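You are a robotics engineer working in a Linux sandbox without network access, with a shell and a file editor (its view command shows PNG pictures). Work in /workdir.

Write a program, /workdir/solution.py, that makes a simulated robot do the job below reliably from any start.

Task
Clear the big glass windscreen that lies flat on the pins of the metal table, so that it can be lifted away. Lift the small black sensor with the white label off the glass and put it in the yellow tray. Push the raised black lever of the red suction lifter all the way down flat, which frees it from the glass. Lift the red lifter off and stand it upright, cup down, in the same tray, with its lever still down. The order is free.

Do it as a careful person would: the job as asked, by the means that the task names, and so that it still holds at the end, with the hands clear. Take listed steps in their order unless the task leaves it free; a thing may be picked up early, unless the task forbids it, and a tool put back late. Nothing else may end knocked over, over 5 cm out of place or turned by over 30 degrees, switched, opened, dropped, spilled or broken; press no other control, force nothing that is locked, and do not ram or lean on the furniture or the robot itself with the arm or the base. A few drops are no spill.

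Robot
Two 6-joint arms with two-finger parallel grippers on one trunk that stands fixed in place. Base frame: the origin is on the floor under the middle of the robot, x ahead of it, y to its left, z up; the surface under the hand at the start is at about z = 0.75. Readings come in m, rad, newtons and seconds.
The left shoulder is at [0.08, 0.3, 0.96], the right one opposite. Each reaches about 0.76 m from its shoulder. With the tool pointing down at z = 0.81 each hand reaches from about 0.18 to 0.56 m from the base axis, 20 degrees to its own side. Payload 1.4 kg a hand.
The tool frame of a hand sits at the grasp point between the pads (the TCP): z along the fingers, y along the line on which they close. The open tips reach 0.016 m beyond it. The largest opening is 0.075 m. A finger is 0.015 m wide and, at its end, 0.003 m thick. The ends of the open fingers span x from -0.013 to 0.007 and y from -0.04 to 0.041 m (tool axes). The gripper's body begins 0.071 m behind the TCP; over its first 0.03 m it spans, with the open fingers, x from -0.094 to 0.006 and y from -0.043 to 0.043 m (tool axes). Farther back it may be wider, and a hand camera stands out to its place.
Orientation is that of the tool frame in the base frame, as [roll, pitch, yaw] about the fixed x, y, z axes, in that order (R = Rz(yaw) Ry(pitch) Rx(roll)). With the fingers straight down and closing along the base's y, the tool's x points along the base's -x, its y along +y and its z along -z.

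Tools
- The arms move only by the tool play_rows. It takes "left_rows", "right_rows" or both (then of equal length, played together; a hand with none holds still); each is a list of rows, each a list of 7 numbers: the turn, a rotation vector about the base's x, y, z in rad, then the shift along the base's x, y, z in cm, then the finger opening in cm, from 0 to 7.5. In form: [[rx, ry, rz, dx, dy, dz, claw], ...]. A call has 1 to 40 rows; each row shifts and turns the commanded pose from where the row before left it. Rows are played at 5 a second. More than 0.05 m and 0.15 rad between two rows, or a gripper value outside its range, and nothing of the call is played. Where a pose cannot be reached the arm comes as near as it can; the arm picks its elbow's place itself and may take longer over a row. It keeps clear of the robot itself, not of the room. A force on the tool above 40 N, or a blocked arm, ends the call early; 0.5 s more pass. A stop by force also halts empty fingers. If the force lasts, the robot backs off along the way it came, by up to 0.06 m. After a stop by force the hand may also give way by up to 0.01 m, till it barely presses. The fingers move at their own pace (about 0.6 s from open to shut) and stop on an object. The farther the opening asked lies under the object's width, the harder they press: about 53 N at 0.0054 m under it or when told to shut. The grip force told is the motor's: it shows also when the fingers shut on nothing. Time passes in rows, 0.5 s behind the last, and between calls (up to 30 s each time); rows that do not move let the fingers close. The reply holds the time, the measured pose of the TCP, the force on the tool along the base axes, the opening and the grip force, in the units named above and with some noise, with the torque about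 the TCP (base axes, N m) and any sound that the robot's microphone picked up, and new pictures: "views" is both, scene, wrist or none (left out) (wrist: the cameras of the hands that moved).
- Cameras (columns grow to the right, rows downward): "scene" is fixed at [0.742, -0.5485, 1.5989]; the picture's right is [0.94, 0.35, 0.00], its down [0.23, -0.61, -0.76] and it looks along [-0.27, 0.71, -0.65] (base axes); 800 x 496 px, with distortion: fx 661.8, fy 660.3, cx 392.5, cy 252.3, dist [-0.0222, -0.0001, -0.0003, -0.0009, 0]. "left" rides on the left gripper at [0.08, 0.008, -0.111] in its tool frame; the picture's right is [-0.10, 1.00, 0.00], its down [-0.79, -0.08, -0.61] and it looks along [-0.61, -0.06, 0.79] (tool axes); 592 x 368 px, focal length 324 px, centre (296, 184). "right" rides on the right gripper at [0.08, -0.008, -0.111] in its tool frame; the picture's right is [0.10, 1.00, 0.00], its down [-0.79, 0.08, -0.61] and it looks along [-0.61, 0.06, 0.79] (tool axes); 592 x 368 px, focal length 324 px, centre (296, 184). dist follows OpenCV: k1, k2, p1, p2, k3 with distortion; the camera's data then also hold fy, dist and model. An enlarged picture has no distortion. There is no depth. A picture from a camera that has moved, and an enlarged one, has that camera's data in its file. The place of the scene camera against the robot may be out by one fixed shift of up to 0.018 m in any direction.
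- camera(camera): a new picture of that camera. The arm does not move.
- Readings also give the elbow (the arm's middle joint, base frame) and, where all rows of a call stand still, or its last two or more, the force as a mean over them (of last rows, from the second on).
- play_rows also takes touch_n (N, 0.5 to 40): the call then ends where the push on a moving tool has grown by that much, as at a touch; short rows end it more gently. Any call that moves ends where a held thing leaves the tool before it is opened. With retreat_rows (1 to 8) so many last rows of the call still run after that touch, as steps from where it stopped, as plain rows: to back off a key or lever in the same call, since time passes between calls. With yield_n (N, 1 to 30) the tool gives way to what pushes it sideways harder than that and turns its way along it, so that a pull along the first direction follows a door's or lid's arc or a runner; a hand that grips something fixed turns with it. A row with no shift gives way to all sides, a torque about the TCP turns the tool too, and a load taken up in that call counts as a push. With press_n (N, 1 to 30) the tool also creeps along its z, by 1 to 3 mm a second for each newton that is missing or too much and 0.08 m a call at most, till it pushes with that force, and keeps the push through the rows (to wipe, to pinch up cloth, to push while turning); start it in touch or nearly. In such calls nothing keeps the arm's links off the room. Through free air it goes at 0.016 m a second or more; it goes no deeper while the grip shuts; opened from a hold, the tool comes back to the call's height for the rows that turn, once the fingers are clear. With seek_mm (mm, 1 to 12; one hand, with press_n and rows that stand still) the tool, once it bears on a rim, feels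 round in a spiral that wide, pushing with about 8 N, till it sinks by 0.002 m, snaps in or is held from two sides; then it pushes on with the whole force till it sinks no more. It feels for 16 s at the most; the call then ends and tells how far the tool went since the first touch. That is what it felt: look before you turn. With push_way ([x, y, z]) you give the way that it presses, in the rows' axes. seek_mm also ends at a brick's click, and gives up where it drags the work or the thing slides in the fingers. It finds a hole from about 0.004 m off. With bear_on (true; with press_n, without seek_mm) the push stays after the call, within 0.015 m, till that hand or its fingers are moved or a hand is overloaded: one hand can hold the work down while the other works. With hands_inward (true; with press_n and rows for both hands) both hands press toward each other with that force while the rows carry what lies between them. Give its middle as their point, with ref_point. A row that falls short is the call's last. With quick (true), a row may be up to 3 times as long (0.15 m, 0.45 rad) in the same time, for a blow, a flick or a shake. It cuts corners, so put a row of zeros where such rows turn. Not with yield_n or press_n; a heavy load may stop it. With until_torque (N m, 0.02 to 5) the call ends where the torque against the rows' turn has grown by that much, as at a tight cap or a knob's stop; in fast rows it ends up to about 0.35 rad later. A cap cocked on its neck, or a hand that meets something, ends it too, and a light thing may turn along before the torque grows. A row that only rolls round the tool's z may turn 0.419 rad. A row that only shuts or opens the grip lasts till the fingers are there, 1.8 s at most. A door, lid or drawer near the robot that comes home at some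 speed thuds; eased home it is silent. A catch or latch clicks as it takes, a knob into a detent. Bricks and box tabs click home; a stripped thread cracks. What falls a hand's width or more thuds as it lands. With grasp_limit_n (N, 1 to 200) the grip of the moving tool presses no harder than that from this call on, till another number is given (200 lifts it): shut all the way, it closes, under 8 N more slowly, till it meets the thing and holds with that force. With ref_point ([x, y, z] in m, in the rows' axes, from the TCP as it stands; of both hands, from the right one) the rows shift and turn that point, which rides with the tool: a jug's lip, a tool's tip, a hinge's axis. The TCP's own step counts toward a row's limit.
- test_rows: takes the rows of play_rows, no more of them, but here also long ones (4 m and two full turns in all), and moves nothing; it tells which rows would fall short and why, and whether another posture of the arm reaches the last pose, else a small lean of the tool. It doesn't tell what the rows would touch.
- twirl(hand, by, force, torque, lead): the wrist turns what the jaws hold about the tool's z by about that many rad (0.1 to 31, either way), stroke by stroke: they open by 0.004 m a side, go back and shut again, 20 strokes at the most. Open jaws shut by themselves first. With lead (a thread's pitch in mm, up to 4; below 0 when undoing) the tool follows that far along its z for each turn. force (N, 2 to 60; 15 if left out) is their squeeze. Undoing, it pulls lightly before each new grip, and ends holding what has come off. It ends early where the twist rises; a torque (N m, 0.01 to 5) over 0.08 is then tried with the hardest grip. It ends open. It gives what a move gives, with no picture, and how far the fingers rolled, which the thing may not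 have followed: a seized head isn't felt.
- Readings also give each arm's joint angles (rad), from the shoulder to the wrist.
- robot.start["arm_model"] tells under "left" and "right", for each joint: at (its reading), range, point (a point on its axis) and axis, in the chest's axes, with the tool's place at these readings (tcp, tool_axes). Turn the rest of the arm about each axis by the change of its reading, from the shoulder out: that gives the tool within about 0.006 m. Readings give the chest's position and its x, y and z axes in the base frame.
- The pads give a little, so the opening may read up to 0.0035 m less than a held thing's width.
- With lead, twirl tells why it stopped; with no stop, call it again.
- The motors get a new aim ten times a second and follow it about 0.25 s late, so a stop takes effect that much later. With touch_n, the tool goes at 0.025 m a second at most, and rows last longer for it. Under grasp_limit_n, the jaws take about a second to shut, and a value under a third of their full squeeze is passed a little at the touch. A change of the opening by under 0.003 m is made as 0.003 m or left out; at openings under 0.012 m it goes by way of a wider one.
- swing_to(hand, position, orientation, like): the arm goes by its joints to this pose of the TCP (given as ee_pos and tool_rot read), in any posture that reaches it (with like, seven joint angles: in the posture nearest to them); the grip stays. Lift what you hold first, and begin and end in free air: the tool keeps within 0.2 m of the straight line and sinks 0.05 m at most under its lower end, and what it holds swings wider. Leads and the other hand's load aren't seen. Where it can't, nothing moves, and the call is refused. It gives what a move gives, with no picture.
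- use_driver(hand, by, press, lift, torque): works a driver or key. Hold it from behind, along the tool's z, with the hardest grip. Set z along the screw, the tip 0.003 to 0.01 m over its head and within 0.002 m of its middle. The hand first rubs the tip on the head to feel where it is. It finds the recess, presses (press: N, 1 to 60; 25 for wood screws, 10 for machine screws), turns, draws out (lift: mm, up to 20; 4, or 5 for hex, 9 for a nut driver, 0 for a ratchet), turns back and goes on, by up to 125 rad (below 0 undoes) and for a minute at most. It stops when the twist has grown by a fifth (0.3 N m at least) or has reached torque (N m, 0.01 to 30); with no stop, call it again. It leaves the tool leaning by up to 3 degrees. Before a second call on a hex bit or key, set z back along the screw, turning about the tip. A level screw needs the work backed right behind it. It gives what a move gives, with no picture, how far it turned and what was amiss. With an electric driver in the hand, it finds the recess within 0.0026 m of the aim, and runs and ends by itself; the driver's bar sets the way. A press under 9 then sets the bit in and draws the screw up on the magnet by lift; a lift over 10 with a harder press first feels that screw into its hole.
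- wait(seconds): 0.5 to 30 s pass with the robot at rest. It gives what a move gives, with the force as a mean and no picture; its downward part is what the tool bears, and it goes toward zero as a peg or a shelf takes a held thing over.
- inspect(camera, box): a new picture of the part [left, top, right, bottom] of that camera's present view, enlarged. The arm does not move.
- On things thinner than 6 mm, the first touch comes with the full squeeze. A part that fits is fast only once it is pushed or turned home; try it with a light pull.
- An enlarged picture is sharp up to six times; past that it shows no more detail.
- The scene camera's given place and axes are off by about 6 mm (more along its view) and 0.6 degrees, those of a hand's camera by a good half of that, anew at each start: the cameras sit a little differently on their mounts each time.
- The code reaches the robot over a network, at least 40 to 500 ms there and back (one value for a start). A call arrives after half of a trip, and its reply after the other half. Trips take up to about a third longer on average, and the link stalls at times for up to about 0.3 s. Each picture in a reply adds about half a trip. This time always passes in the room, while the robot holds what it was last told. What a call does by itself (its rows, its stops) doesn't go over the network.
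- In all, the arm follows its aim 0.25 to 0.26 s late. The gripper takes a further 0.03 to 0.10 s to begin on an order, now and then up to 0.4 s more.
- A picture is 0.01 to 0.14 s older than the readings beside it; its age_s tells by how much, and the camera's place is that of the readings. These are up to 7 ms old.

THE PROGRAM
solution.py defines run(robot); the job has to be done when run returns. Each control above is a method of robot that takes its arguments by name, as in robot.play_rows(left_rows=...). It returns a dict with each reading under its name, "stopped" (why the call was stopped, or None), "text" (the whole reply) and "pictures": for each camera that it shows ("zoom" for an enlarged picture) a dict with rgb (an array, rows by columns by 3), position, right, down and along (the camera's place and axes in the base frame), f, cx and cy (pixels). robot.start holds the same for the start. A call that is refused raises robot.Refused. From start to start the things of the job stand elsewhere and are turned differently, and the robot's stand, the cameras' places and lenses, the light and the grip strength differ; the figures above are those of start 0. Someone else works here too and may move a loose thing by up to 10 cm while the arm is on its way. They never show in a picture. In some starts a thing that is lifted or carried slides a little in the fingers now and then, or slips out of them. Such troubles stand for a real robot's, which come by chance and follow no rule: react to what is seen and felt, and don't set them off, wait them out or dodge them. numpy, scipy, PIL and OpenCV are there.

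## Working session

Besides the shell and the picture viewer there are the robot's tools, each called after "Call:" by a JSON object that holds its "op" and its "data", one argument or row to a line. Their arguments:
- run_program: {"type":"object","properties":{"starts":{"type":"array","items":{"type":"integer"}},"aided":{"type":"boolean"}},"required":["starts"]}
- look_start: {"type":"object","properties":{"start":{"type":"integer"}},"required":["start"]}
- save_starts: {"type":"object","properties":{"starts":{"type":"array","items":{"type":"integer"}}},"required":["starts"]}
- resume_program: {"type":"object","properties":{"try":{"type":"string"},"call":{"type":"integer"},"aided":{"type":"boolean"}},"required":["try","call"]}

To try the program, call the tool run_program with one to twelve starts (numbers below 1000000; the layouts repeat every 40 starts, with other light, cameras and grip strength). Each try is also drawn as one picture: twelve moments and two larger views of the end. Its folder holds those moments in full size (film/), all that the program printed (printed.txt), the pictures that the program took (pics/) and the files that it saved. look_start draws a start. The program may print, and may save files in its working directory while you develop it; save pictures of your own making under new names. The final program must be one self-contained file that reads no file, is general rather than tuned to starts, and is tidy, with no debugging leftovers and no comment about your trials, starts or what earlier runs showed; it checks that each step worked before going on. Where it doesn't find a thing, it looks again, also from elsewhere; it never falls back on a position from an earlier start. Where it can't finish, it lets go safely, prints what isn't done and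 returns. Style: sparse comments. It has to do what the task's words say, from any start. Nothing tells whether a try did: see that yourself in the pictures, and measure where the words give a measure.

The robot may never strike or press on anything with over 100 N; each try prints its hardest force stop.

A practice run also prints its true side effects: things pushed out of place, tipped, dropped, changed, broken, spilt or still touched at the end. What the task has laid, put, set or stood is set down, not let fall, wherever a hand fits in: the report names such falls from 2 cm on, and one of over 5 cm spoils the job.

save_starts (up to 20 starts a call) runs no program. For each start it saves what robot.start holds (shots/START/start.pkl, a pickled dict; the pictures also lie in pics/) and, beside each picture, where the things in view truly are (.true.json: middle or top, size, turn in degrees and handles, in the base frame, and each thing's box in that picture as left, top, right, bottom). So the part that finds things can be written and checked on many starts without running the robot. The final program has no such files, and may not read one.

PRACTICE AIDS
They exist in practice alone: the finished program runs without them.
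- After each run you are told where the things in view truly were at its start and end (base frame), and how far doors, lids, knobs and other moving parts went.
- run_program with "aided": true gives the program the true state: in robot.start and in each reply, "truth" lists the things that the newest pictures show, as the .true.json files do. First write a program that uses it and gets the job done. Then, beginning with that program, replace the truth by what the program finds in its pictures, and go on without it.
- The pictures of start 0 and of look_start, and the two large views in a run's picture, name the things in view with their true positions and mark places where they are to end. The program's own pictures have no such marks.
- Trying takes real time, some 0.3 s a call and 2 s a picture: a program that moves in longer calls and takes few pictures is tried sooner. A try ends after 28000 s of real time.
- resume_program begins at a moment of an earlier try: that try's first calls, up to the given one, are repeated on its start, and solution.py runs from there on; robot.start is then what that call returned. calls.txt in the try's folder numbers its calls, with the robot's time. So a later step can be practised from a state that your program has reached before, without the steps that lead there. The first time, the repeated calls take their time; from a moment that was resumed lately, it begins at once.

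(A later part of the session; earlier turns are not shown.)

```bash
cd /workdir; cat dev/src/3_belief.py dev/src/4_room.py dev/src/5_arm.py
```

```text
# ---------------------------------------------------------------- what is known of the robot and the things

SIDES = ('left', 'right')
HAND_WEIGHT, HAND_MIDDLE = 11.0, (-0.044, 0, -0.105)
FLEX = np.array([0, 0, 0, 0.014, 0.024, 0])
UNSEEN = np.array([0.5 * DEG, 0.5 * DEG, 0.4, 0.06, 0.06, 0.001])


def merit(fit):
    return fit.quality * fit.extent


class Belief:
    """A Kalman filter over the errors of the arms and cameras and the poses of the things."""

    def __init__(self, start):
        arm = np.r_[np.array([1, 1.2, 1.6, 4.5, 2.2, 2.6]) * DEG, [0.03] * 3, [0.45 * DEG] * 3, [0.0035] * 3]
        spreads = dict(left=arm, right=arm, scene=np.r_[[0.6 * DEG] * 3, [0.014] * 3],
                       station=UNSEEN, lifter=UNSEEN, sensor=UNSEEN, tray=UNSEEN)
        ends = np.cumsum([len(s) for s in spreads.values()])
        self.part = {name: slice(end - len(s), end) for (name, s), end in zip(spreads.items(), ends)}
        self.x = np.zeros(ends[-1])
        self.P = np.diag(np.concatenate(list(spreads.values())) ** 2)
        self.anchor, self.base, self.mount, self.last_view = {}, {}, {}, {}
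        for side in SIDES:
            q = self.last_view[side] = joint_angles(start, side)
            self.base[side] = arm_base(start, side)
            read = forward(self.base[side], q)[-1]
            self.mount[side] = inverse(read) @ given_pose(start['pictures'][side])
            self.absorb(lambda x: (position(self.frames(side, q, x=x)[-1]) - position(read)) / 0.005)
            self.absorb_fingertips(side, start)

    def droop(self, side, q, load):
        frames = forward(self.base[side], q)
        return FLEX * (HAND_WEIGHT * leverage(frames, HAND_MIDDLE) + load * leverage(frames, (0, 0, 0)))

    def frames(self, side, q, load=0.0, x=None):
        """Where the links truly are at the readings q."""
        error = (self.x if x is None else x)[..., self.part[side]]
        base = shift(*np.moveaxis(error[..., 6:9], -1, 0)) @ self.base[side]
        return forward(base, q + error[..., :6] + self.droop(side, q, load))

    def readings(self, side, T, load=0.0):
        """The joint readings at which the tool truly has the pose T."""
        error = self.x[self.part[side]]
        q = backward(shift(*error[6:9]) @ self.base[side], T)
        too_far = q[..., 2:3] < 0.05
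        return np.where(too_far, -9, q - error[:6] - self.droop(side, q - error[:6], load))

    def camera(self, side, x=None):
        """A hand's camera in its tool frame."""
        return self.mount[side] @ twist((self.x if x is None else x)[..., self.part[side]][..., 9:])

    def scene_view(self, picture):
        return View(picture, lambda x: given_pose(picture) @ twist(x[..., self.part['scene']]))

    def hand_view(self, side, picture, q, load, free):
        joints = np.arange(6) + self.part[side].start
        self.P[joints, joints] += (0.12 * DEG) ** 2 * min(1, np.abs(q - self.last_view[side]).max())
        self.last_view[side] = q
        return View(picture, lambda x: self.frames(side, q, load, x)[-1] @ self.camera(side, x), free)

    def pose(self, name, x=None):
        v = (self.x if x is None else x)[..., self.part[name]]
        return placed(twist(v) @ self.anchor[name], position(self.anchor[name]) + v[..., 3:])

    def put(self, name, T, spread=UNSEEN):
        part = self.part[name]
        self.anchor[name], self.x[part] = T, 0
        self.P[part, :] = self.P[:, part] = 0
        self.P[part, part] = np.diag(spread ** 2)

    def copy(self, name, to):
        new, old = self.part[to], self.part[name]
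        self.anchor[to], self.x[new] = self.anchor[name], self.x[old]
        self.P[new, :] = self.P[old, :]
        self.P[:, new] = self.P[:, old]

    def linear(self, function, x):
        values = function(np.vstack([x, x + 1e-5 * np.eye(len(x))]))
        return values[0], (values[1:] - values[0]).T / 1e-5

    def absorb(self, residual, gate=np.inf):
        """Takes in a measurement whose residuals have unit variance, unless it is too surprising."""
        x = self.x
        for _ in range(3):
            value, H = self.linear(residual, x)
            value = value + H @ (self.x - x)
            weight = inverse(H @ self.P @ H.T + np.eye(len(value)))
            x = self.x - self.P @ H.T @ weight @ value
        if value @ weight @ value > gate:
            return False
        self.x, self.P = x, self.P - self.P @ H.T @ weight @ H @ self.P
        return True

    def absorb_fingertips(self, side, reply):
        view, half = View(reply['pictures'][side], None), reply[side + '_gripper_width'] / 2 + 0.0015
        tips, seen = np.array([[0.0055, -half, 0.0155], [0.0055, half, 0.0155]]), fingertips(view.rgb, side)
        self.absorb(lambda x: (view.pixels(apply(inverse(self.camera(side, x)), tips)) - seen).reshape(len(x), 4), 25)

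    # ------------------------------------------------------------ supports

    def station(self):
        """The frame of the fixture: under the lifter's first place, x leading across the glass."""
        T = self.pose('station')
        return shift(*position(T)[:2]) @ turn(Z, heading(T))

    def ground(self, support, x, y):
        if 'station' not in self.anchor:
            return np.where(np.hypot(x, y) > 0.35, LIFTER_SEAT, np.nan)
        across, along, _ = np.moveaxis(apply(inverse(self.station()), np.stack([x, y, 0 * x], -1)), -1, 0)
        if support == 'glass':
            return np.where((across > GLASS_EDGE - 0.02) & (across < 0.3) & (np.abs(along + 0.1) < 0.45),
                            glass_height(along), np.nan)
        return np.where((across > -0.48) & (across < 0) & (np.abs(along) < 0.5), TABLE_TOP, np.nan)

    def over_tray(self, T):
        return 'tray' in self.anchor and (np.abs(position(inverse(self.pose('tray')) @ T)[:2]) < TRAY_HALF - 0.02).all()

    def support(self, name):
        if name not in self.anchor:
            return None
        T = self.pose(name)
        return 'glass' if T[Z, 3] > 0.88 else 'tray' if name != 'tray' and self.over_tray(T) else 'table'

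    def resting(self, thing, support, x, y, yaw):
        if support != 'glass':
            return shift(x, y, TABLE_TOP + TRAY_FLOOR * (thing is not TRAY and self.over_tray(shift(x, y)))) @ turn(Z, yaw)
        station = self.station() if 'station' in self.anchor else shift(x, y) @ turn(Z, yaw)
        across, along, _ = position(inverse(station) @ shift(x, y))
        slope = (glass_height(along + 0.001) - glass_height(along)) / 0.001
        return station @ shift(across, along, glass_height(along)) @ turn(X, slope) @ turn(Z, yaw - heading(station))

    # ------------------------------------------------------------ sightings

    def fit(self, thing, view, T):
        """Fits the thing in the view, starting from its resting pose T."""
        seen = inverse(view.pose(self.x)) @ T
        _, H = self.linear(lambda x: untwist(inverse(seen) @ inverse(view.pose(x)) @ T), self.x)
        weights = inverse(np.linalg.cholesky(H @ self.P @ H.T + np.diag((UNSEEN * [2, 2, 1, 1, 1, 3]) ** 2)))
        return thing.fit(view, seen, lambda P: weights @ untwist(inverse(seen) @ P)) if seen[Z, 3] > 0.03 else Fit()

    def candidates(self, thing, view):
        """Resting poses, anywhere, at which the view may show the thing."""
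        for support in ('table',) if thing is TRAY else ('glass', 'table') if thing.name in self.anchor else ('glass',):
            for x, y, yaw in search(thing, view, view.pose(self.x), lambda x, y: self.ground(support, x, y)):
                if thing.two_way:
                    expected = heading(self.pose(thing.name)) if thing.name in self.anchor else np.arctan2(y, x)
                    yaw += np.pi * np.round((expected - yaw) / np.pi)
                yield self.resting(thing, support, x, y, yaw)

    def sight(self, thing, view, roam=True):
        """Takes in where the view shows the thing: at its last place or, with roam, anywhere. Returns whether it does."""
        fit = self.fit(thing, view, self.pose(thing.name)) if thing.name in self.anchor else Fit()
        if roam and merit(fit) < 0.8:
            best = max((self.fit(thing, view, T) for T in self.candidates(thing, view)), key=merit, default=fit)
            fit = best if merit(best) > max(0.7, merit(fit) + 0.1) else fit
        if fit.quality < 0.55 or fit.extent < 0.2:
            return False
        Q, U = np.linalg.qr(fit.jacobian)
        floor = np.diag(np.r_[[0.3 * DEG] * 3, [0.0005 + 0.002 * fit.pose[Z, 3]] * 3] ** 2)
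        whiten = inverse(np.linalg.cholesky(np.eye(6) + U @ floor @ U.T))

        def residual(x):
            return (untwist(inverse(view.pose(x) @ fit.pose) @ self.pose(thing.name, x)) @ U.T + Q.T @ fit.left) @ whiten.T

        if thing.name in self.anchor and self.absorb(residual, gate=30):
            return True
        if not roam or merit(fit) < 0.7:
            return False
        T = view.pose(self.x) @ fit.pose
        self.put(thing.name, self.resting(thing, 'glass' if T[Z, 3] > 0.88 else 'table', *position(T)[:2], heading(T)))
        self.absorb(residual)
        if 'station' not in self.anchor and thing is LIFTER:
            self.copy('lifter', 'station')
        return True

    def hold(self, picture, side, hold):
        """The hold on the lifter, as the hand's camera shows it."""
        expected, spread = inverse(hold @ self.camera(side)), np.r_[np.array([3, 5, 3]) * DEG, [0.008] * 3]
        fit = LIFTER.fit(View(picture, None), expected, lambda P: untwist(inverse(expected) @ P) / spread)
        return inverse(self.camera(side) @ fit.pose) if merit(fit) > 0.5 else hold


# ---------------------------------------------------------------- clearance

def strand(points, radius, spacing=0.012):
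    """Spheres (x, y, z, radius) along a polyline."""
    points = np.array(points, float)
    runs = [np.linspace(a, b, 2 + int(np.linalg.norm(b - a) / spacing))[1:] for a, b in zip(points, points[1:])]
    points = np.vstack([points[:1]] + runs)
    return np.c_[points, np.full(len(points), radius)]


def finger(sign, opening):
    y = opening / 2
    edges = [[(0.0055, y, 0.0155), (0.0055, y, -0.071)],
             [(0.0055, y + 0.003, 0.0155), (0.0055, y + 0.009, -0.02), (0.0055, y + 0.021, -0.06)],
             [(-0.004, y + 0.002, 0.0155), (-0.014, y + 0.005, 0), (-0.04, y + 0.013, -0.03), (-0.09, y + 0.02, -0.06)]]
    return np.vstack([strand(edge, 0, 0.016) for edge in edges]) * [1, sign, 1, 1]


def hand_spheres(opening, camera):
    housing = position(camera @ shift(z=-0.013))
    palm = [(0, -0.036, -0.08), (0, 0.036, -0.08), (-0.088, 0.036, -0.08), (-0.088, -0.036, -0.08), (0, -0.036, -0.08)]
    return np.vstack([finger(-1, opening), finger(1, opening), strand(palm, 0.008, 0.025),
                      strand([(-0.044, 0, -0.115), (-0.044, 0, -0.165)], 0.032, 0.03),
                      strand([(-0.02, 0, -0.125), housing], 0.006, 0.02), [[*housing, 0.016]]])


LINK_SPHERES = {1: strand([(0, 0, 0), (0, 0, UPPER_ARM)], 0.045, 0.06),
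                2: strand([(-0.03, 0, 0), (-0.05, 0, 0.06), (0, 0, FOREARM)], 0.04, 0.05),
                3: np.array([[-0.03, 0, 0.04, 0.04]]),
                4: np.array([[-0.05, 0, 0, 0.04]])}
LIFTER_SPHERES = np.c_[np.vstack([ring(CUP_RADIUS, 0, 28), ring(0.03, 0, 6),
                                  [(-LEVER_LENGTH, y, PIVOT_HEIGHT - 0.003) for y in (-0.013, 0.013)]]), np.zeros(36)]
SENSOR_SPHERES = np.vstack([strand([(x * SENSOR_HALF[0], y * SENSOR_HALF[1], z)
                                    for x, y in ((-1, -1), (1, -1), (1, 1), (-1, 1), (-1, -1))], 0, 0.015)
                            for z in (0, SENSOR_HEIGHT)])


def spheres_at(T, spheres):
    points = apply(T, spheres[:, :3])
    return np.concatenate([points, np.broadcast_to(spheres[:, 3:], points.shape[:-1] + (1,))], -1)


def block(frame, x, y, z, rounding=0.0):
    """An upright block between the given bounds in a frame."""
    bounds = np.array([x, y, z], float)
    return inverse(frame @ shift(*bounds.mean(1))), (bounds[:, 1] - bounds[:, 0]) / 2, rounding


def post(frame, x, y, radius, z):
    return block(frame, (x - radius, x + radius), (y - radius, y + radius), z, radius)


def distances(blocks, points):
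    """From each point to the nearest block; negative inside."""
    nearest = np.full(points.shape[:-1], np.inf)
    for T, half, rounding in blocks:
        x, y, z = np.moveaxis(np.abs(points @ T[:3, :3].T + T[:3, 3]) - half + [rounding, rounding, 0], -1, 0)
        flat = np.hypot(np.maximum(x, 0), np.maximum(y, 0)) + np.minimum(np.maximum(x, y), 0) - rounding
        nearest = np.minimum(nearest, np.hypot(np.maximum(flat, 0), np.maximum(z, 0)) + np.minimum(np.maximum(flat, z), 0))
    return nearest


def gap(blocks, spheres):
    return (distances(blocks, spheres[..., :3]) - spheres[..., 3]).min(-1)


def fixture_blocks(station):
    blocks = [block(station, (-0.435, 1), (-1.5, 0.6), (0.6, TABLE_TOP)),
              block(station, (-0.04, 1), (-1.5, 0.3), (TABLE_TOP, 0.92)),
              block(station, (-0.149, -0.103), (-0.75, -0.215), (TABLE_TOP, 0.808)),
              block(station, (-0.16, -0.09), (0.16, 0.21), (TABLE_TOP, 1.005)),
              *(post(station, -0.126, y, 0.031, (0.8, 1.0)) for y in (-0.291, -0.661))]
    bounds = (0.32, 0.08, -0.1, -0.24, -0.4, -1.2)
    for high, low in zip(bounds, bounds[1:]):
        rise = glass_height(high) - glass_height(low)
        pane = station @ shift(0, low, glass_height(low) + 0.0005) @ turn(X, rise / (high - low))
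        blocks.append(block(pane, (GLASS_EDGE, 1), (0, high - low), (-0.015, 0)))
    return blocks


def trunk_blocks():
    return [block(np.eye(4), (-0.1, 0.17), (-0.43, 0.43), (0.79, 0.85)), post(np.eye(4), -0.03, 0, 0.04, (0.85, 2))]


def arm_blocks(frames):
    return [post(frames[1], 0, 0, 0.05, (-0.12, UPPER_ARM + 0.04)), post(frames[2], -0.02, 0, 0.07, (0, FOREARM + 0.06)),
            block(frames[-1], (-0.13, 0.1), (-0.06, 0.06), (-0.25, 0.016))]


def tray_blocks(T):
    (x, y), z = TRAY_HALF, (-0.02, TRAY_HEIGHT)
    return [block(T @ turn(Z, a), *sides, z) for a in (0, np.pi)
            for sides in (((x - TRAY_WALL, x), (-y, y)), ((-x, x), (y - TRAY_WALL, y)))]


def sensor_blocks(T):
    return [block(T, SENSOR_HALF[0] * np.array([-1, 1]), SENSOR_HALF[1] * np.array([-1, 1]), (-0.02, SENSOR_HEIGHT), 0.004)]


def lifter_blocks(T):
    return [post(T, 0, 0, CUP_RADIUS, (-0.02, 0.016)), post(T, 0, 0, 0.035, (0, 0.024)),
            post(T @ shift(z=BAR_HEIGHT) @ turn(X, np.pi / 2), 0, 0, BAR_RADIUS, (-BAR_HALF, BAR_HALF)),
            *(post(T, 0, y, 0.009, (0, BAR_HEIGHT)) for y in (-0.0488, 0.0488))]


def lever_blocks(T, angle):
    return [block(T @ shift(z=PIVOT_HEIGHT) @ turn(Y, angle), (-LEVER_LENGTH, 0), (-0.013, 0.013), (-0.003, 0.003))]


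# ---------------------------------------------------------------- one soft arm

STIFFNESS = np.array([80, 80, 80, 12, 10, 10.0])
FRICTION = np.array([0.22, 0.6, 0.35, 0.38, 0.2, 0.28]) * DEG
OPEN = 0.075
PARKED = dict(left=np.array([0.9, -0.5, 1.9, 0.45, 0, 0]), right=np.array([-0.9, -0.5, 1.9, 0.45, 0, 0]))


class Arm:
    def __init__(self, robot, side, belief):
        self.robot, self.side, self.belief = robot, side, belief
        self.base = belief.base[side]
        self.note(robot.start)
        self.goal, self.aim = self.q.copy(), self.q.copy()
        self.way, self.trim = np.zeros(6), np.zeros(6)
        self.claw, self.load, self.heard = OPEN, 0.0, ''
        self.held, self.hold = None, np.eye(4)
        self.lens = View(robot.start['pictures'][side], None)

    def state(self):
        """The opening of the fingers, and their cargo."""
        return (self.width, (self.held, self.hold)) if self.held else (self.claw, None)

    def unhidden(self):
        """The part of the camera's picture that the fingers and their cargo leave free."""
        parts = [finger(sign, self.state()[0])[:, :3] for sign in (-1, 1)]
        if self.held:
            parts += [apply(inverse(self.hold), part) for part in (LIFTER_RED if self.held == 'lifter' else [SENSOR_SPHERES[:, :3]])]
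        return ~self.lens.cover(parts, inverse(self.belief.camera(self.side)))

    def note(self, reply):
        self.q = joint_angles(reply, self.side)
        self.width = reply[self.side + '_gripper_width']

    def tool(self, q=None):
        return self.belief.frames(self.side, self.q if q is None else q, self.load)[-1]

    def solve(self, T):
        return self.belief.readings(self.side, T, self.load)

    def anchor(self):
        """Rows are steps from the commanded pose; this pins that pose down."""
        T = forward(self.base, self.aim)[-1]
        self.note(self.robot.swing_to(hand=self.side, position=position(T).tolist(),
                                      orientation=Rotation.from_matrix(T[:3, :3]).as_euler('xyz').tolist()))

    def send(self, aims, rest=1):
        aims = np.vstack([self.aim, np.clip(aims, JOINT_LOW - 0.03, JOINT_HIGH + 0.03)])
        T = forward(self.base, aims)[-1]
        parts = 1 + np.maximum(np.linalg.norm(np.diff(position(T), axis=0), axis=1) // 0.045,
                               np.abs(np.diff(aims, axis=0)).sum(1) // 0.145).astype(int)
        aims = np.vstack([aims[:1]] + [np.linspace(a, b, n + 1)[1:] for a, b, n in zip(aims, aims[1:], parts)])
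        T = forward(self.base, np.vstack([aims] + [aims[-1]] * rest))[-1]
        rows = np.c_[untwist(T[1:] @ inverse(T[:-1]))[:, :3], 100 * np.diff(position(T), axis=0),
                     np.full(len(T) - 1, 100 * self.claw)]
        for batch in np.array_split(rows, 1 + (len(rows) - 1) // 40):
            reply = self.robot.play_rows(**{self.side + '_rows': batch.tolist()})
            self.note(reply)
            self.heard += ''.join(text for text in reply['text'].split('\n') if text.startswith('heard'))
            if reply['stopped']:
                self.goal, self.aim = self.q.copy(), self.q.copy()
                self.anchor()
                raise Setback(f'the {self.side} arm was stopped: {reply["stopped"]}')
        self.aim = aims[-1]

    def aims(self, path, force):
        """Commands that make up for the load and for the force that the fingers are to exert."""
        frames = forward(self.base, path)
        torque = -self.load * leverage(frames, (0, 0, 0))
        for k, (F, axis) in enumerate(zip(frames, JOINT_AXES)):
            torque[:, k] += (np.cross(F[:, :3, axis], position(frames[-1]) - position(F)) * force).sum(-1)
        return path + torque / STIFFNESS + self.trim

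    def follow(self, path, pace=0.035, force=(0, 0, 0), rest=1):
        """Runs smoothly through joint readings, at about `pace` metres a row."""
        path = np.vstack([self.goal, path])
        steps = np.linalg.norm(np.diff(position(forward(self.base, path)[-1]), axis=0), axis=1)
        along = np.r_[0, np.cumsum(np.maximum(steps, 0.3 * np.abs(np.diff(path, axis=0)).max(1)) + 1e-9)]
        speed = np.ones(int(along[-1] / pace) + 3)
        speed[0], speed[-2:] = 0.5, (0.6, 0.25)
        marks = np.r_[0, np.cumsum(speed)] * along[-1] / speed.sum()
        path = np.stack([np.interp(marks, along, joint) for joint in path.T], 1)
        ways = []
        for step in np.diff(path, axis=0):
            self.way = np.clip(self.way + step / 0.002, -1, 1)
            ways.append(self.way)
        self.goal = path[-1]
        self.send(self.aims(path[1:], force) + FRICTION * ways, rest)

    def miss(self):
        return position(self.tool()) - position(self.tool(self.goal))

    def settle(self, within=0.002, tries=4):
        for _ in range(tries):
            if np.linalg.norm(self.miss()) < within:
                break
            error = self.goal - self.q
            way = np.where(np.abs(error) > 0.0015, np.sign(error), self.way)
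            self.trim = np.clip(self.trim + np.where(way * self.way > 0, 0.9, 0.3) * error, -0.07, 0.07)
            self.way = way
            self.send(np.linspace(self.aim, self.aims(self.goal[None], (0, 0, 0))[0] + FRICTION * way, 4)[1:])

    def slide(self, *poses, pace=0.012, force=(0, 0, 0)):
        """Moves the tool straight from pose to pose."""
        path = self.solve(np.vstack([line(A, B)[1:] for A, B in zip([self.tool(self.goal), *poses], poses)]))
        if slack(path).min() < 0:
            raise Setback(f'the {self.side} arm cannot reach along its way')
        self.follow(path, pace, force)

    def grip(self, claw):
        self.claw = claw
        self.send(self.aim[None], rest=3)
```

```bash
cd /workdir; cat dev/src/6_plans.py
```

```text
# ---------------------------------------------------------------- plans

TIP, PINCH, BAR_GRIP = np.array([-0.002, 0, 0.015]), np.array([-0.002, 0, 0.009]), np.array([-0.003, 0, -0.002])
BAR_CLAW, LIFTER_WEIGHT, LEVER_PRESS = 0.048, 3.0, 0.056
LEVER_ARC = np.array([52, 42, 30, 15, 0]) * DEG
CUP_CORNERS = np.transpose(grid((-0.026, 0.026), (-0.006, 0.006)))
CARGO = dict(sensor=SENSOR_SPHERES, lifter=LIFTER_SPHERES)

Plan = namedtuple('Plan', 'cost arm stages hold claw', defaults=[np.inf, None, None, None, None])


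def cheapest(plans):
    return min(plans, key=lambda plan: plan.cost, default=Plan())


def strain(value, least, ample):
    """0 for an ample value, 1 for the least that will do, prohibitive below that."""
    return np.where(value < least, np.inf, (np.maximum(ample - value, 0) / (ample - least)) ** 2)


def bearing(origin, target):
    way = position(target) - position(origin)
    return np.arctan2(way[..., Y], way[..., X])


def tipped(hold, half, angle):
    """Tips a thing over its far bottom edge, so that the hand that holds it leans less."""
    away = turn(Z, heading(hold @ turn(Y, -np.pi / 2)))
    return away @ shift(x=half) @ turn(Y, angle) @ shift(x=-half) @ inverse(away)


class Planner:
    """Finds tool poses and ways that are in reach and clear. A hold is the tool's pose in a thing's frame."""

    def __init__(self, belief, arms):
        self.belief, self.arms = belief, arms
        self.lever = LEVER_RAISED
        self.random = np.random.default_rng(0)

    def obstacles(self, ignore=()):
        belief, ignore = self.belief, [*ignore, *(arm.held for arm in self.arms)]
        if 'station' not in belief.anchor:
            return [block(np.eye(4), (0.2, 2), (-2, 2), (0, 1.0))]
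        blocks = fixture_blocks(belief.station())
        for name, shape in dict(tray=tray_blocks, sensor=sensor_blocks, lifter=lifter_blocks).items():
            if name in belief.anchor and name not in ignore:
                blocks += shape(belief.pose(name))
        if 'lifter' not in ignore and 'lever' not in ignore:
            blocks += lever_blocks(belief.pose('lifter'), self.lever)
        return blocks

    def clearance(self, arm, q, claw, cargo=None, ignore=(), working=False):
        """The arm's least gap. At work, the fingertips and the cargo (name, hold) may come closer than the rest."""
        frames = self.belief.frames(arm.side, q, arm.load)
        spheres = hand_spheres(claw, self.belief.camera(arm.side))
        ends, body = (spheres_at(frames[-1], spheres[near]) for near in (spheres[:, Z] > -0.025, spheres[:, Z] <= -0.025))
        if cargo:
            ends = np.concatenate([ends, spheres_at(raised(frames[-1], 0.007 * working) @ inverse(cargo[1]),
                                                    CARGO[cargo[0]])], -2)
        links = np.concatenate([spheres_at(frames[k], spheres) for k, spheres in LINK_SPHERES.items()], -2)
        room = self.obstacles([*ignore, cargo and cargo[0]])
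        other = next(arm_blocks(forward(idle.base, PARKED[idle.side])) for idle in self.arms if idle is not arm)
        robot = other + trunk_blocks() + [post(arm.base, 0, 0, 0.055, (-0.12, 0.05))]
        return np.min([gap(room + robot, ends) * (3 if working else 1), gap(room + robot, body), gap(room + other, links)], 0)

    def choose(self, arm, stages, cost, claw, elbow=0.3, **options):
        """The cheapest of the candidates, and its number; stages[k][i] is the k-th tool pose of candidate i."""
        stages, usable = np.array(stages), np.flatnonzero(np.isfinite(cost))
        q = arm.solve(stages[:, usable])
        cost = cost[usable] + strain(slack(q).min(0), 0.03, 0.25) + strain(q[..., 2].min(0), elbow, elbow + 0.5)
        order, best, number = np.argsort(cost), Plan(), None
        for first in range(0, min(len(order), 1200), 40):
            batch = order[first:first + 40]
            if cost[batch[0]] >= best.cost:
                break
            gaps = self.clearance(arm, q[:, batch], claw, working=True, **options).min(0)
            total = cost[batch] + strain(gaps, 0.008, 0.025)
            if total.min() < best.cost:
                number = usable[batch[total.argmin()]]
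                best = Plan(total.min(), arm, stages[:, number], claw=claw)
        return best, number

    # ------------------------------------------------------------ ways and views

    def upright(self, arm, q):
        if arm.held != 'lifter':
            return np.full(q.shape[:-1], True)
        return tilt(arm.tool(q) @ inverse(arm.hold)) < 28 * DEG

    def route(self, arm, goal, margin):
        """Joint angles that lead to the goal: the shortest clear chain through random raised poses."""
        ends, n = np.array([arm.goal, goal]), 150
        end_gaps = self.clearance(arm, ends, *arm.state())

        def clear(q):
            away = np.linalg.norm(position(arm.tool(q))[:, None] - position(arm.tool(ends)), axis=-1)
            needed = np.minimum(margin, (end_gaps - 0.003 + 0.2 * away).min(1))
            return (self.clearance(arm, q, *arm.state()) > needed) & self.upright(arm, q)

        T = arm.tool(ends[0] + np.clip(self.random.uniform(-0.5, 1.5, (n, 1)), 0, 1) * (ends[1] - ends[0]))
        inward = (position(arm.base) - position(T)) * [1, 1, 0] * self.random.uniform(0, 0.6, (n, 1))
        offset = (inward + self.random.uniform([-0.07, -0.07, 0], [0.07, 0.07, 0.4], (n, 3))) * self.random.random((n, 1))
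        vias = arm.solve(shift(*offset.T) @ T)
        vias = np.clip(vias[vias[:, 2] > 0], JOINT_LOW + 0.05, JOINT_HIGH - 0.05)
        nodes = np.vstack([ends, vias[clear(vias)]])
        crowding = 0.05 + 4 * np.maximum(0, margin + 0.03 - self.clearance(arm, nodes, *arm.state()))
        lengths = np.linalg.norm((nodes[:, None] - nodes) * [0.5, 0.5, 0.3, 0.2, 0.2, 0.1], axis=-1) + crowding + crowding[:, None]
        checked = set()
        for _ in range(400):
            onward, chain = dijkstra(lengths, indices=1, return_predecessors=True)[1], [0]
            while onward[chain[-1]] >= 0:
                chain.append(onward[chain[-1]])
            if chain[-1] != 1:
                break
            legs = {(i, j): np.linspace(nodes[i], nodes[j], 3 + int(np.abs(nodes[i] - nodes[j]).sum() / 0.08))
                    for i, j in zip(chain, chain[1:])}
            blocked = [leg for leg in legs if leg not in checked and not clear(legs[leg]).all()]
            checked.update(legs)
            if not blocked:
                return np.vstack(list(legs.values()))
            for i, j in blocked:
                lengths[i, j] = lengths[j, i] = np.inf
        raise Setback(f'the {arm.side} arm finds no clear way')

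    def showing(self, arm, q, marks):
        """The share of the marks that the hand's camera shows, clear of the picture's rim, the fingers and the cargo."""
        free = cv2.distanceTransform(np.pad(arm.unhidden()[1:-1, 1:-1], 1).astype(np.uint8), cv2.DIST_L2, 3)
        return arm.lens.sample(np.minimum(free / 20, 1), apply(inverse(arm.tool(q) @ self.belief.camera(arm.side)), marks)).mean(1)

    def viewpoint(self, arm, marks, name, near, margin, tried=()):
        """Joint angles, not far from `near`, at which the hand's camera has a close and steep view of the marks."""
        spread = np.array([0.3, 0.45, 0.55, 0.7, 0.5, 0.9])
        q = near + self.random.normal(size=(20000, 6)) * spread * self.random.uniform(0.3, 1.5, (20000, 1))
        q = q[(slack(q) > 0.08) & (q[:, 2] > (0.6 if arm.held else 0.4))]
        q = q[self.upright(arm, q)]
        eyes = position(arm.tool(q) @ self.belief.camera(arm.side))
        distance = np.linalg.norm(eyes - marks.mean(0), axis=1)
        cost = (3 * strain(self.showing(arm, q, marks), 0.3, 1) + strain((eyes[:, Z] - marks[:, Z].mean()) / distance, 0.35, 0.8)
                + 4 * distance + 0.2 * np.linalg.norm((q - near) / spread, axis=1))
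        for eye in tried:
            cost += 2 * (np.linalg.norm(eyes - eye, axis=1) < 0.08)
        best = np.argsort(cost)[:600]
        openings = [arm.state()] if arm.held else [(0, None), (OPEN, None)]
        best = best[np.min([self.clearance(arm, q[best], *state) for state in openings], 0) > margin][:60]
        rays = marks + np.linspace(0.05, 0.95, 40)[:, None, None, None] * (eyes[best, None] - marks)
        hidden = (distances(self.obstacles([name]), rays) < 0.004).any(0).mean(1)
        cost = cost[best] + 4 * hidden
        if not np.isfinite(cost).any():
            raise Setback(f'the {arm.side} arm finds no view of the {name}')
        return q[best[cost.argmin()]]

    # ------------------------------------------------------------ the sensor

    def sensor_grasp(self, arm, S):
        """Stages: before the sensor, round it, lifted."""
        face, skew, lean, inset = grid(np.arange(4), np.array([-20, -13, -6, 0, 6, 13, 20]) * DEG,
                                       np.arange(0, 71, 5) * DEG, (0, 0.005, 0.01))
        length, width = SENSOR_HALF[face % 2], SENSOR_HALF[1 - face % 2]
        facing = turn(Z, face * np.pi / 2)
        hold = placed(pointing(0, lean), np.c_[-inset, 0 * lean, 0.0105 + 0.004 * np.sin(lean)], PINCH)
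        G = S @ facing @ turn(Z, skew) @ hold
        cost = (strain(length - inset - width * np.tan(np.abs(skew)), 0.007, 0.023) + strain(-np.abs(skew), -25 * DEG, 0)
                + 2 * strain(-lean, -72 * DEG, -30 * DEG))
        plan, i = self.choose(arm, [raised(G, 0.03) @ shift(z=-0.02), G, raised(G, 0.04)], cost, OPEN)
        return plan if i is None else plan._replace(hold=facing[i] @ hold[i])

    def sensor_drag(self, arm, S):
        """Draws the sensor nearer with a fingertip on its top. Stages: over it, on it, half way, there, off it."""
        belief, station, homeward = self.belief, self.belief.station(), bearing(S, arm.base)
        way, length = grid(homeward + np.array([-40, -20, 0, 20, 40]) * DEG, (0.04, 0.08, 0.12, 0.16))
        paths = position(S) + np.linspace(0, 1, 8)[:, None, None] * (length * [np.cos(way), np.sin(way), 0 * way]).T
        free = apply(inverse(station), paths[-1])[:, X] > GLASS_EDGE + 0.045
        if belief.support('lifter') == 'glass':
            free &= np.linalg.norm((paths - position(belief.pose('lifter')))[-4:, :, :2], axis=-1).min(0) > 0.115
        ends = [belief.resting(SENSOR, 'glass', x, y, heading(S)) for x, y, _ in paths[-1, free]]
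        later = np.array([self.sensor_grasp(arm, E).cost for E in ends]) + 3 * length[free]
        lean, roll, swerve, inset = self.random.uniform([40 * DEG, 55 * DEG, -35 * DEG, 0], [76 * DEG, 100 * DEG, 35 * DEG, 0.016], (8000, 4)).T
        roll[::2] *= -1
        touch = inset[:, None] * [np.cos(homeward), np.sin(homeward), 0] + [0, 0, 0.002]
        plans = []
        for k in np.argsort(later)[:4]:
            middle = line(S, ends[k], 3)
            start, half, end = (placed(pointing(homeward + np.pi + swerve, np.minimum(lean, most), roll),
                                       position(P @ shift(z=SENSOR_HEIGHT)) + touch, TIP)
                                for P, most in zip(middle, np.array([76, 68, 62]) * DEG))
            cost = later[k] + strain(-inset, -0.018, 0) + strain(-lean, -80 * DEG, -45 * DEG)
            plans.append(self.choose(arm, [raised(start, 0.02), start, half, end, raised(end, 0.035)], cost, 0, ignore=['sensor'])[0])
        return cheapest(plans)

    def sensor_spots(self, arm, hold, cup_costs):
        """Stages: over the tray, set down in a corner, drawn back. Leaves room for the cup at one of CUP_CORNERS."""
        tray = self.belief.pose('tray') @ shift(z=TRAY_FLOOR)
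        gaps = (0.006, 0.01, 0.015, 0.022, 0.035)
        sx, sy, gx, gy, quarter, askew, tip = grid((-1, 1), (-1, 1), gaps[:4], gaps, np.arange(4) * np.pi / 2,
                                                   np.array([-25, -12, 0, 12, 25]) * DEG, np.array([0, 12, 22, 32]) * DEG)
        turned = turn(Z, quarter + askew)
        reach = TRAY_HALF - TRAY_WALL - np.abs(turned[:, :2, :2]) @ SENSOR_HALF
        S = shift(sx * (reach[:, X] - gx), sy * (reach[:, Y] - gy)) @ turned
        cups = CUP_CORNERS if self.belief.support('lifter') != 'tray' else position(inverse(tray) @ self.belief.pose('lifter'))[None, :2]
        room = distances(sensor_blocks(np.eye(4)), apply(inverse(S), np.c_[cups, np.zeros(len(cups))])) - CUP_RADIUS
        cost = ((cup_costs + 2 * strain(room, 0.003, 0.018)).min(1) + strain(np.minimum(gx, gy), 0.004, 0.012)
                + strain(-tip, -35 * DEG, 0))
        return self.setting(arm, 'sensor', hold, tray @ S, tip, cost)

    def relay(self, arm, hold):
        """Sets the sensor down on the table, where the other arm reaches it too."""
        other = next(idle for idle in self.arms if idle is not arm)
        x, y, yaw, tip = grid(np.arange(0.26, 0.5, 0.03), np.arange(-0.2, 0.21, 0.04), np.arange(0, 360, 20) * DEG, np.array([0, 15, 30]) * DEG)
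        S = shift(x, y, TABLE_TOP) @ turn(Z, yaw)
        cost = (strain(np.nan_to_num(self.belief.ground('table', x - 0.04, y) - TABLE_TOP, nan=-1), -0.5, 0)
                + strain(distances([block(self.belief.pose('tray'), (-0.1, 0.1), (-0.08, 0.08), (-1, 1))], position(S)), 0.05, 0.1)
                + strain(-np.linalg.norm(position(S) - position(other.base), axis=1), -0.6, -0.4) + strain(-tip, -35 * DEG, 0))
        return self.setting(arm, 'sensor', hold, S, tip, cost)

    def setting(self, arm, name, hold, rests, tip, cost):
        if name == 'sensor':
            across = np.abs(hold[:2, Y])
            half, claw, elbow = SENSOR_HALF @ across[::-1], 2 * SENSOR_HALF @ across + 0.011, 0.3
        else:
            half, claw, elbow = CUP_RADIUS, BAR_CLAW, 0.55
        T = rests @ tipped(hold, half, tip) @ hold
        clear = raised(T, 0.05) if name == 'sensor' else T @ shift(z=-0.045)
        return self.choose(arm, [raised(T, 0.055), T, clear], cost, claw, elbow, cargo=(name, hold))[0]

    # ------------------------------------------------------------ the lifter

    def lever_push(self, arm):
        """Stages: over the lever, along its arc, drawn back."""
        swerve, lean, roll = grid(np.arange(-64, 65, 8) * DEG, np.arange(41, 70, 4) * DEG, np.array([-90, -70, 70, 90]) * DEG)
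        arc = position(shift(z=PIVOT_HEIGHT) @ turn(Y, LEVER_ARC) @ shift(-LEVER_PRESS, 0, 0.003))
        points = [(-0.032, 0, 0.108), *arc, (-0.08, 0, 0.09)]
        stages = [self.belief.pose('lifter') @ placed(pointing(swerve, lean, roll), point, TIP) for point in points]
        cost = strain(-np.abs(swerve), -65 * DEG, -10 * DEG) + strain(-np.abs(lean - 53 * DEG), -20 * DEG, 0)
        return self.choose(arm, stages, cost, 0, ignore=['lever'])[0]

    def bar_grasps(self, arm, ignore=()):
        """One for each lean and roll. Stages: before the bar, round it, lifted."""
        (skew, along), plans = grid(np.arange(-54, 55, 6) * DEG, (-0.016, -0.008, 0, 0.008, 0.016)), []
        for lean, roll in zip(*grid(np.array([0, 15, 30, 40, 48, 55, 62, 70]) * DEG, (-np.pi / 2, np.pi / 2))):
            hold = placed(pointing(0, lean, roll) @ turn(Y, skew), position(shift(0, along, BAR_HEIGHT)), BAR_GRIP)
            G = self.belief.pose('lifter') @ hold
            cost = 2 * strain(-np.abs(skew), -55 * DEG, 0) + strain(-np.abs(along), -0.02, 0)
            plan, i = self.choose(arm, [G @ shift(z=-0.05), G, raised(G, 0.045)], cost, BAR_CLAW, 0.5, ignore=ignore)
            plans += [] if i is None else [plan._replace(hold=hold[i])]
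        return plans

    def lifter_spots(self, arm, hold, places=None):
        """Stages: over the tray, stood in it, drawn back."""
        belief, tray = self.belief, self.belief.pose('tray') @ shift(z=TRAY_FLOOR)
        if places is None and belief.support('sensor') != 'tray':
            places = CUP_CORNERS
        elif places is None:
            places = np.transpose(grid(np.arange(-11, 12) * 0.003, np.arange(-4, 5) * 0.003))
        room = (TRAY_HALF - TRAY_WALL - np.abs(places)).min(1)
        if belief.support('sensor') == 'tray':
            room = np.minimum(room, distances(sensor_blocks(belief.pose('sensor')), apply(tray, np.c_[places, 0 * room])))
        k, yaw, tip = grid(np.argsort(-room)[:24], np.arange(0, 360, 8) * DEG, np.array([0, 8, 16]) * DEG)
        cost = 4 * strain(room[k] - CUP_RADIUS, 0.003, 0.017) + 1.5 * strain(-tip, -18 * DEG, 0)
        return self.setting(arm, 'lifter', hold, tray @ shift(*places[k].T) @ turn(Z, yaw), tip, cost)
```

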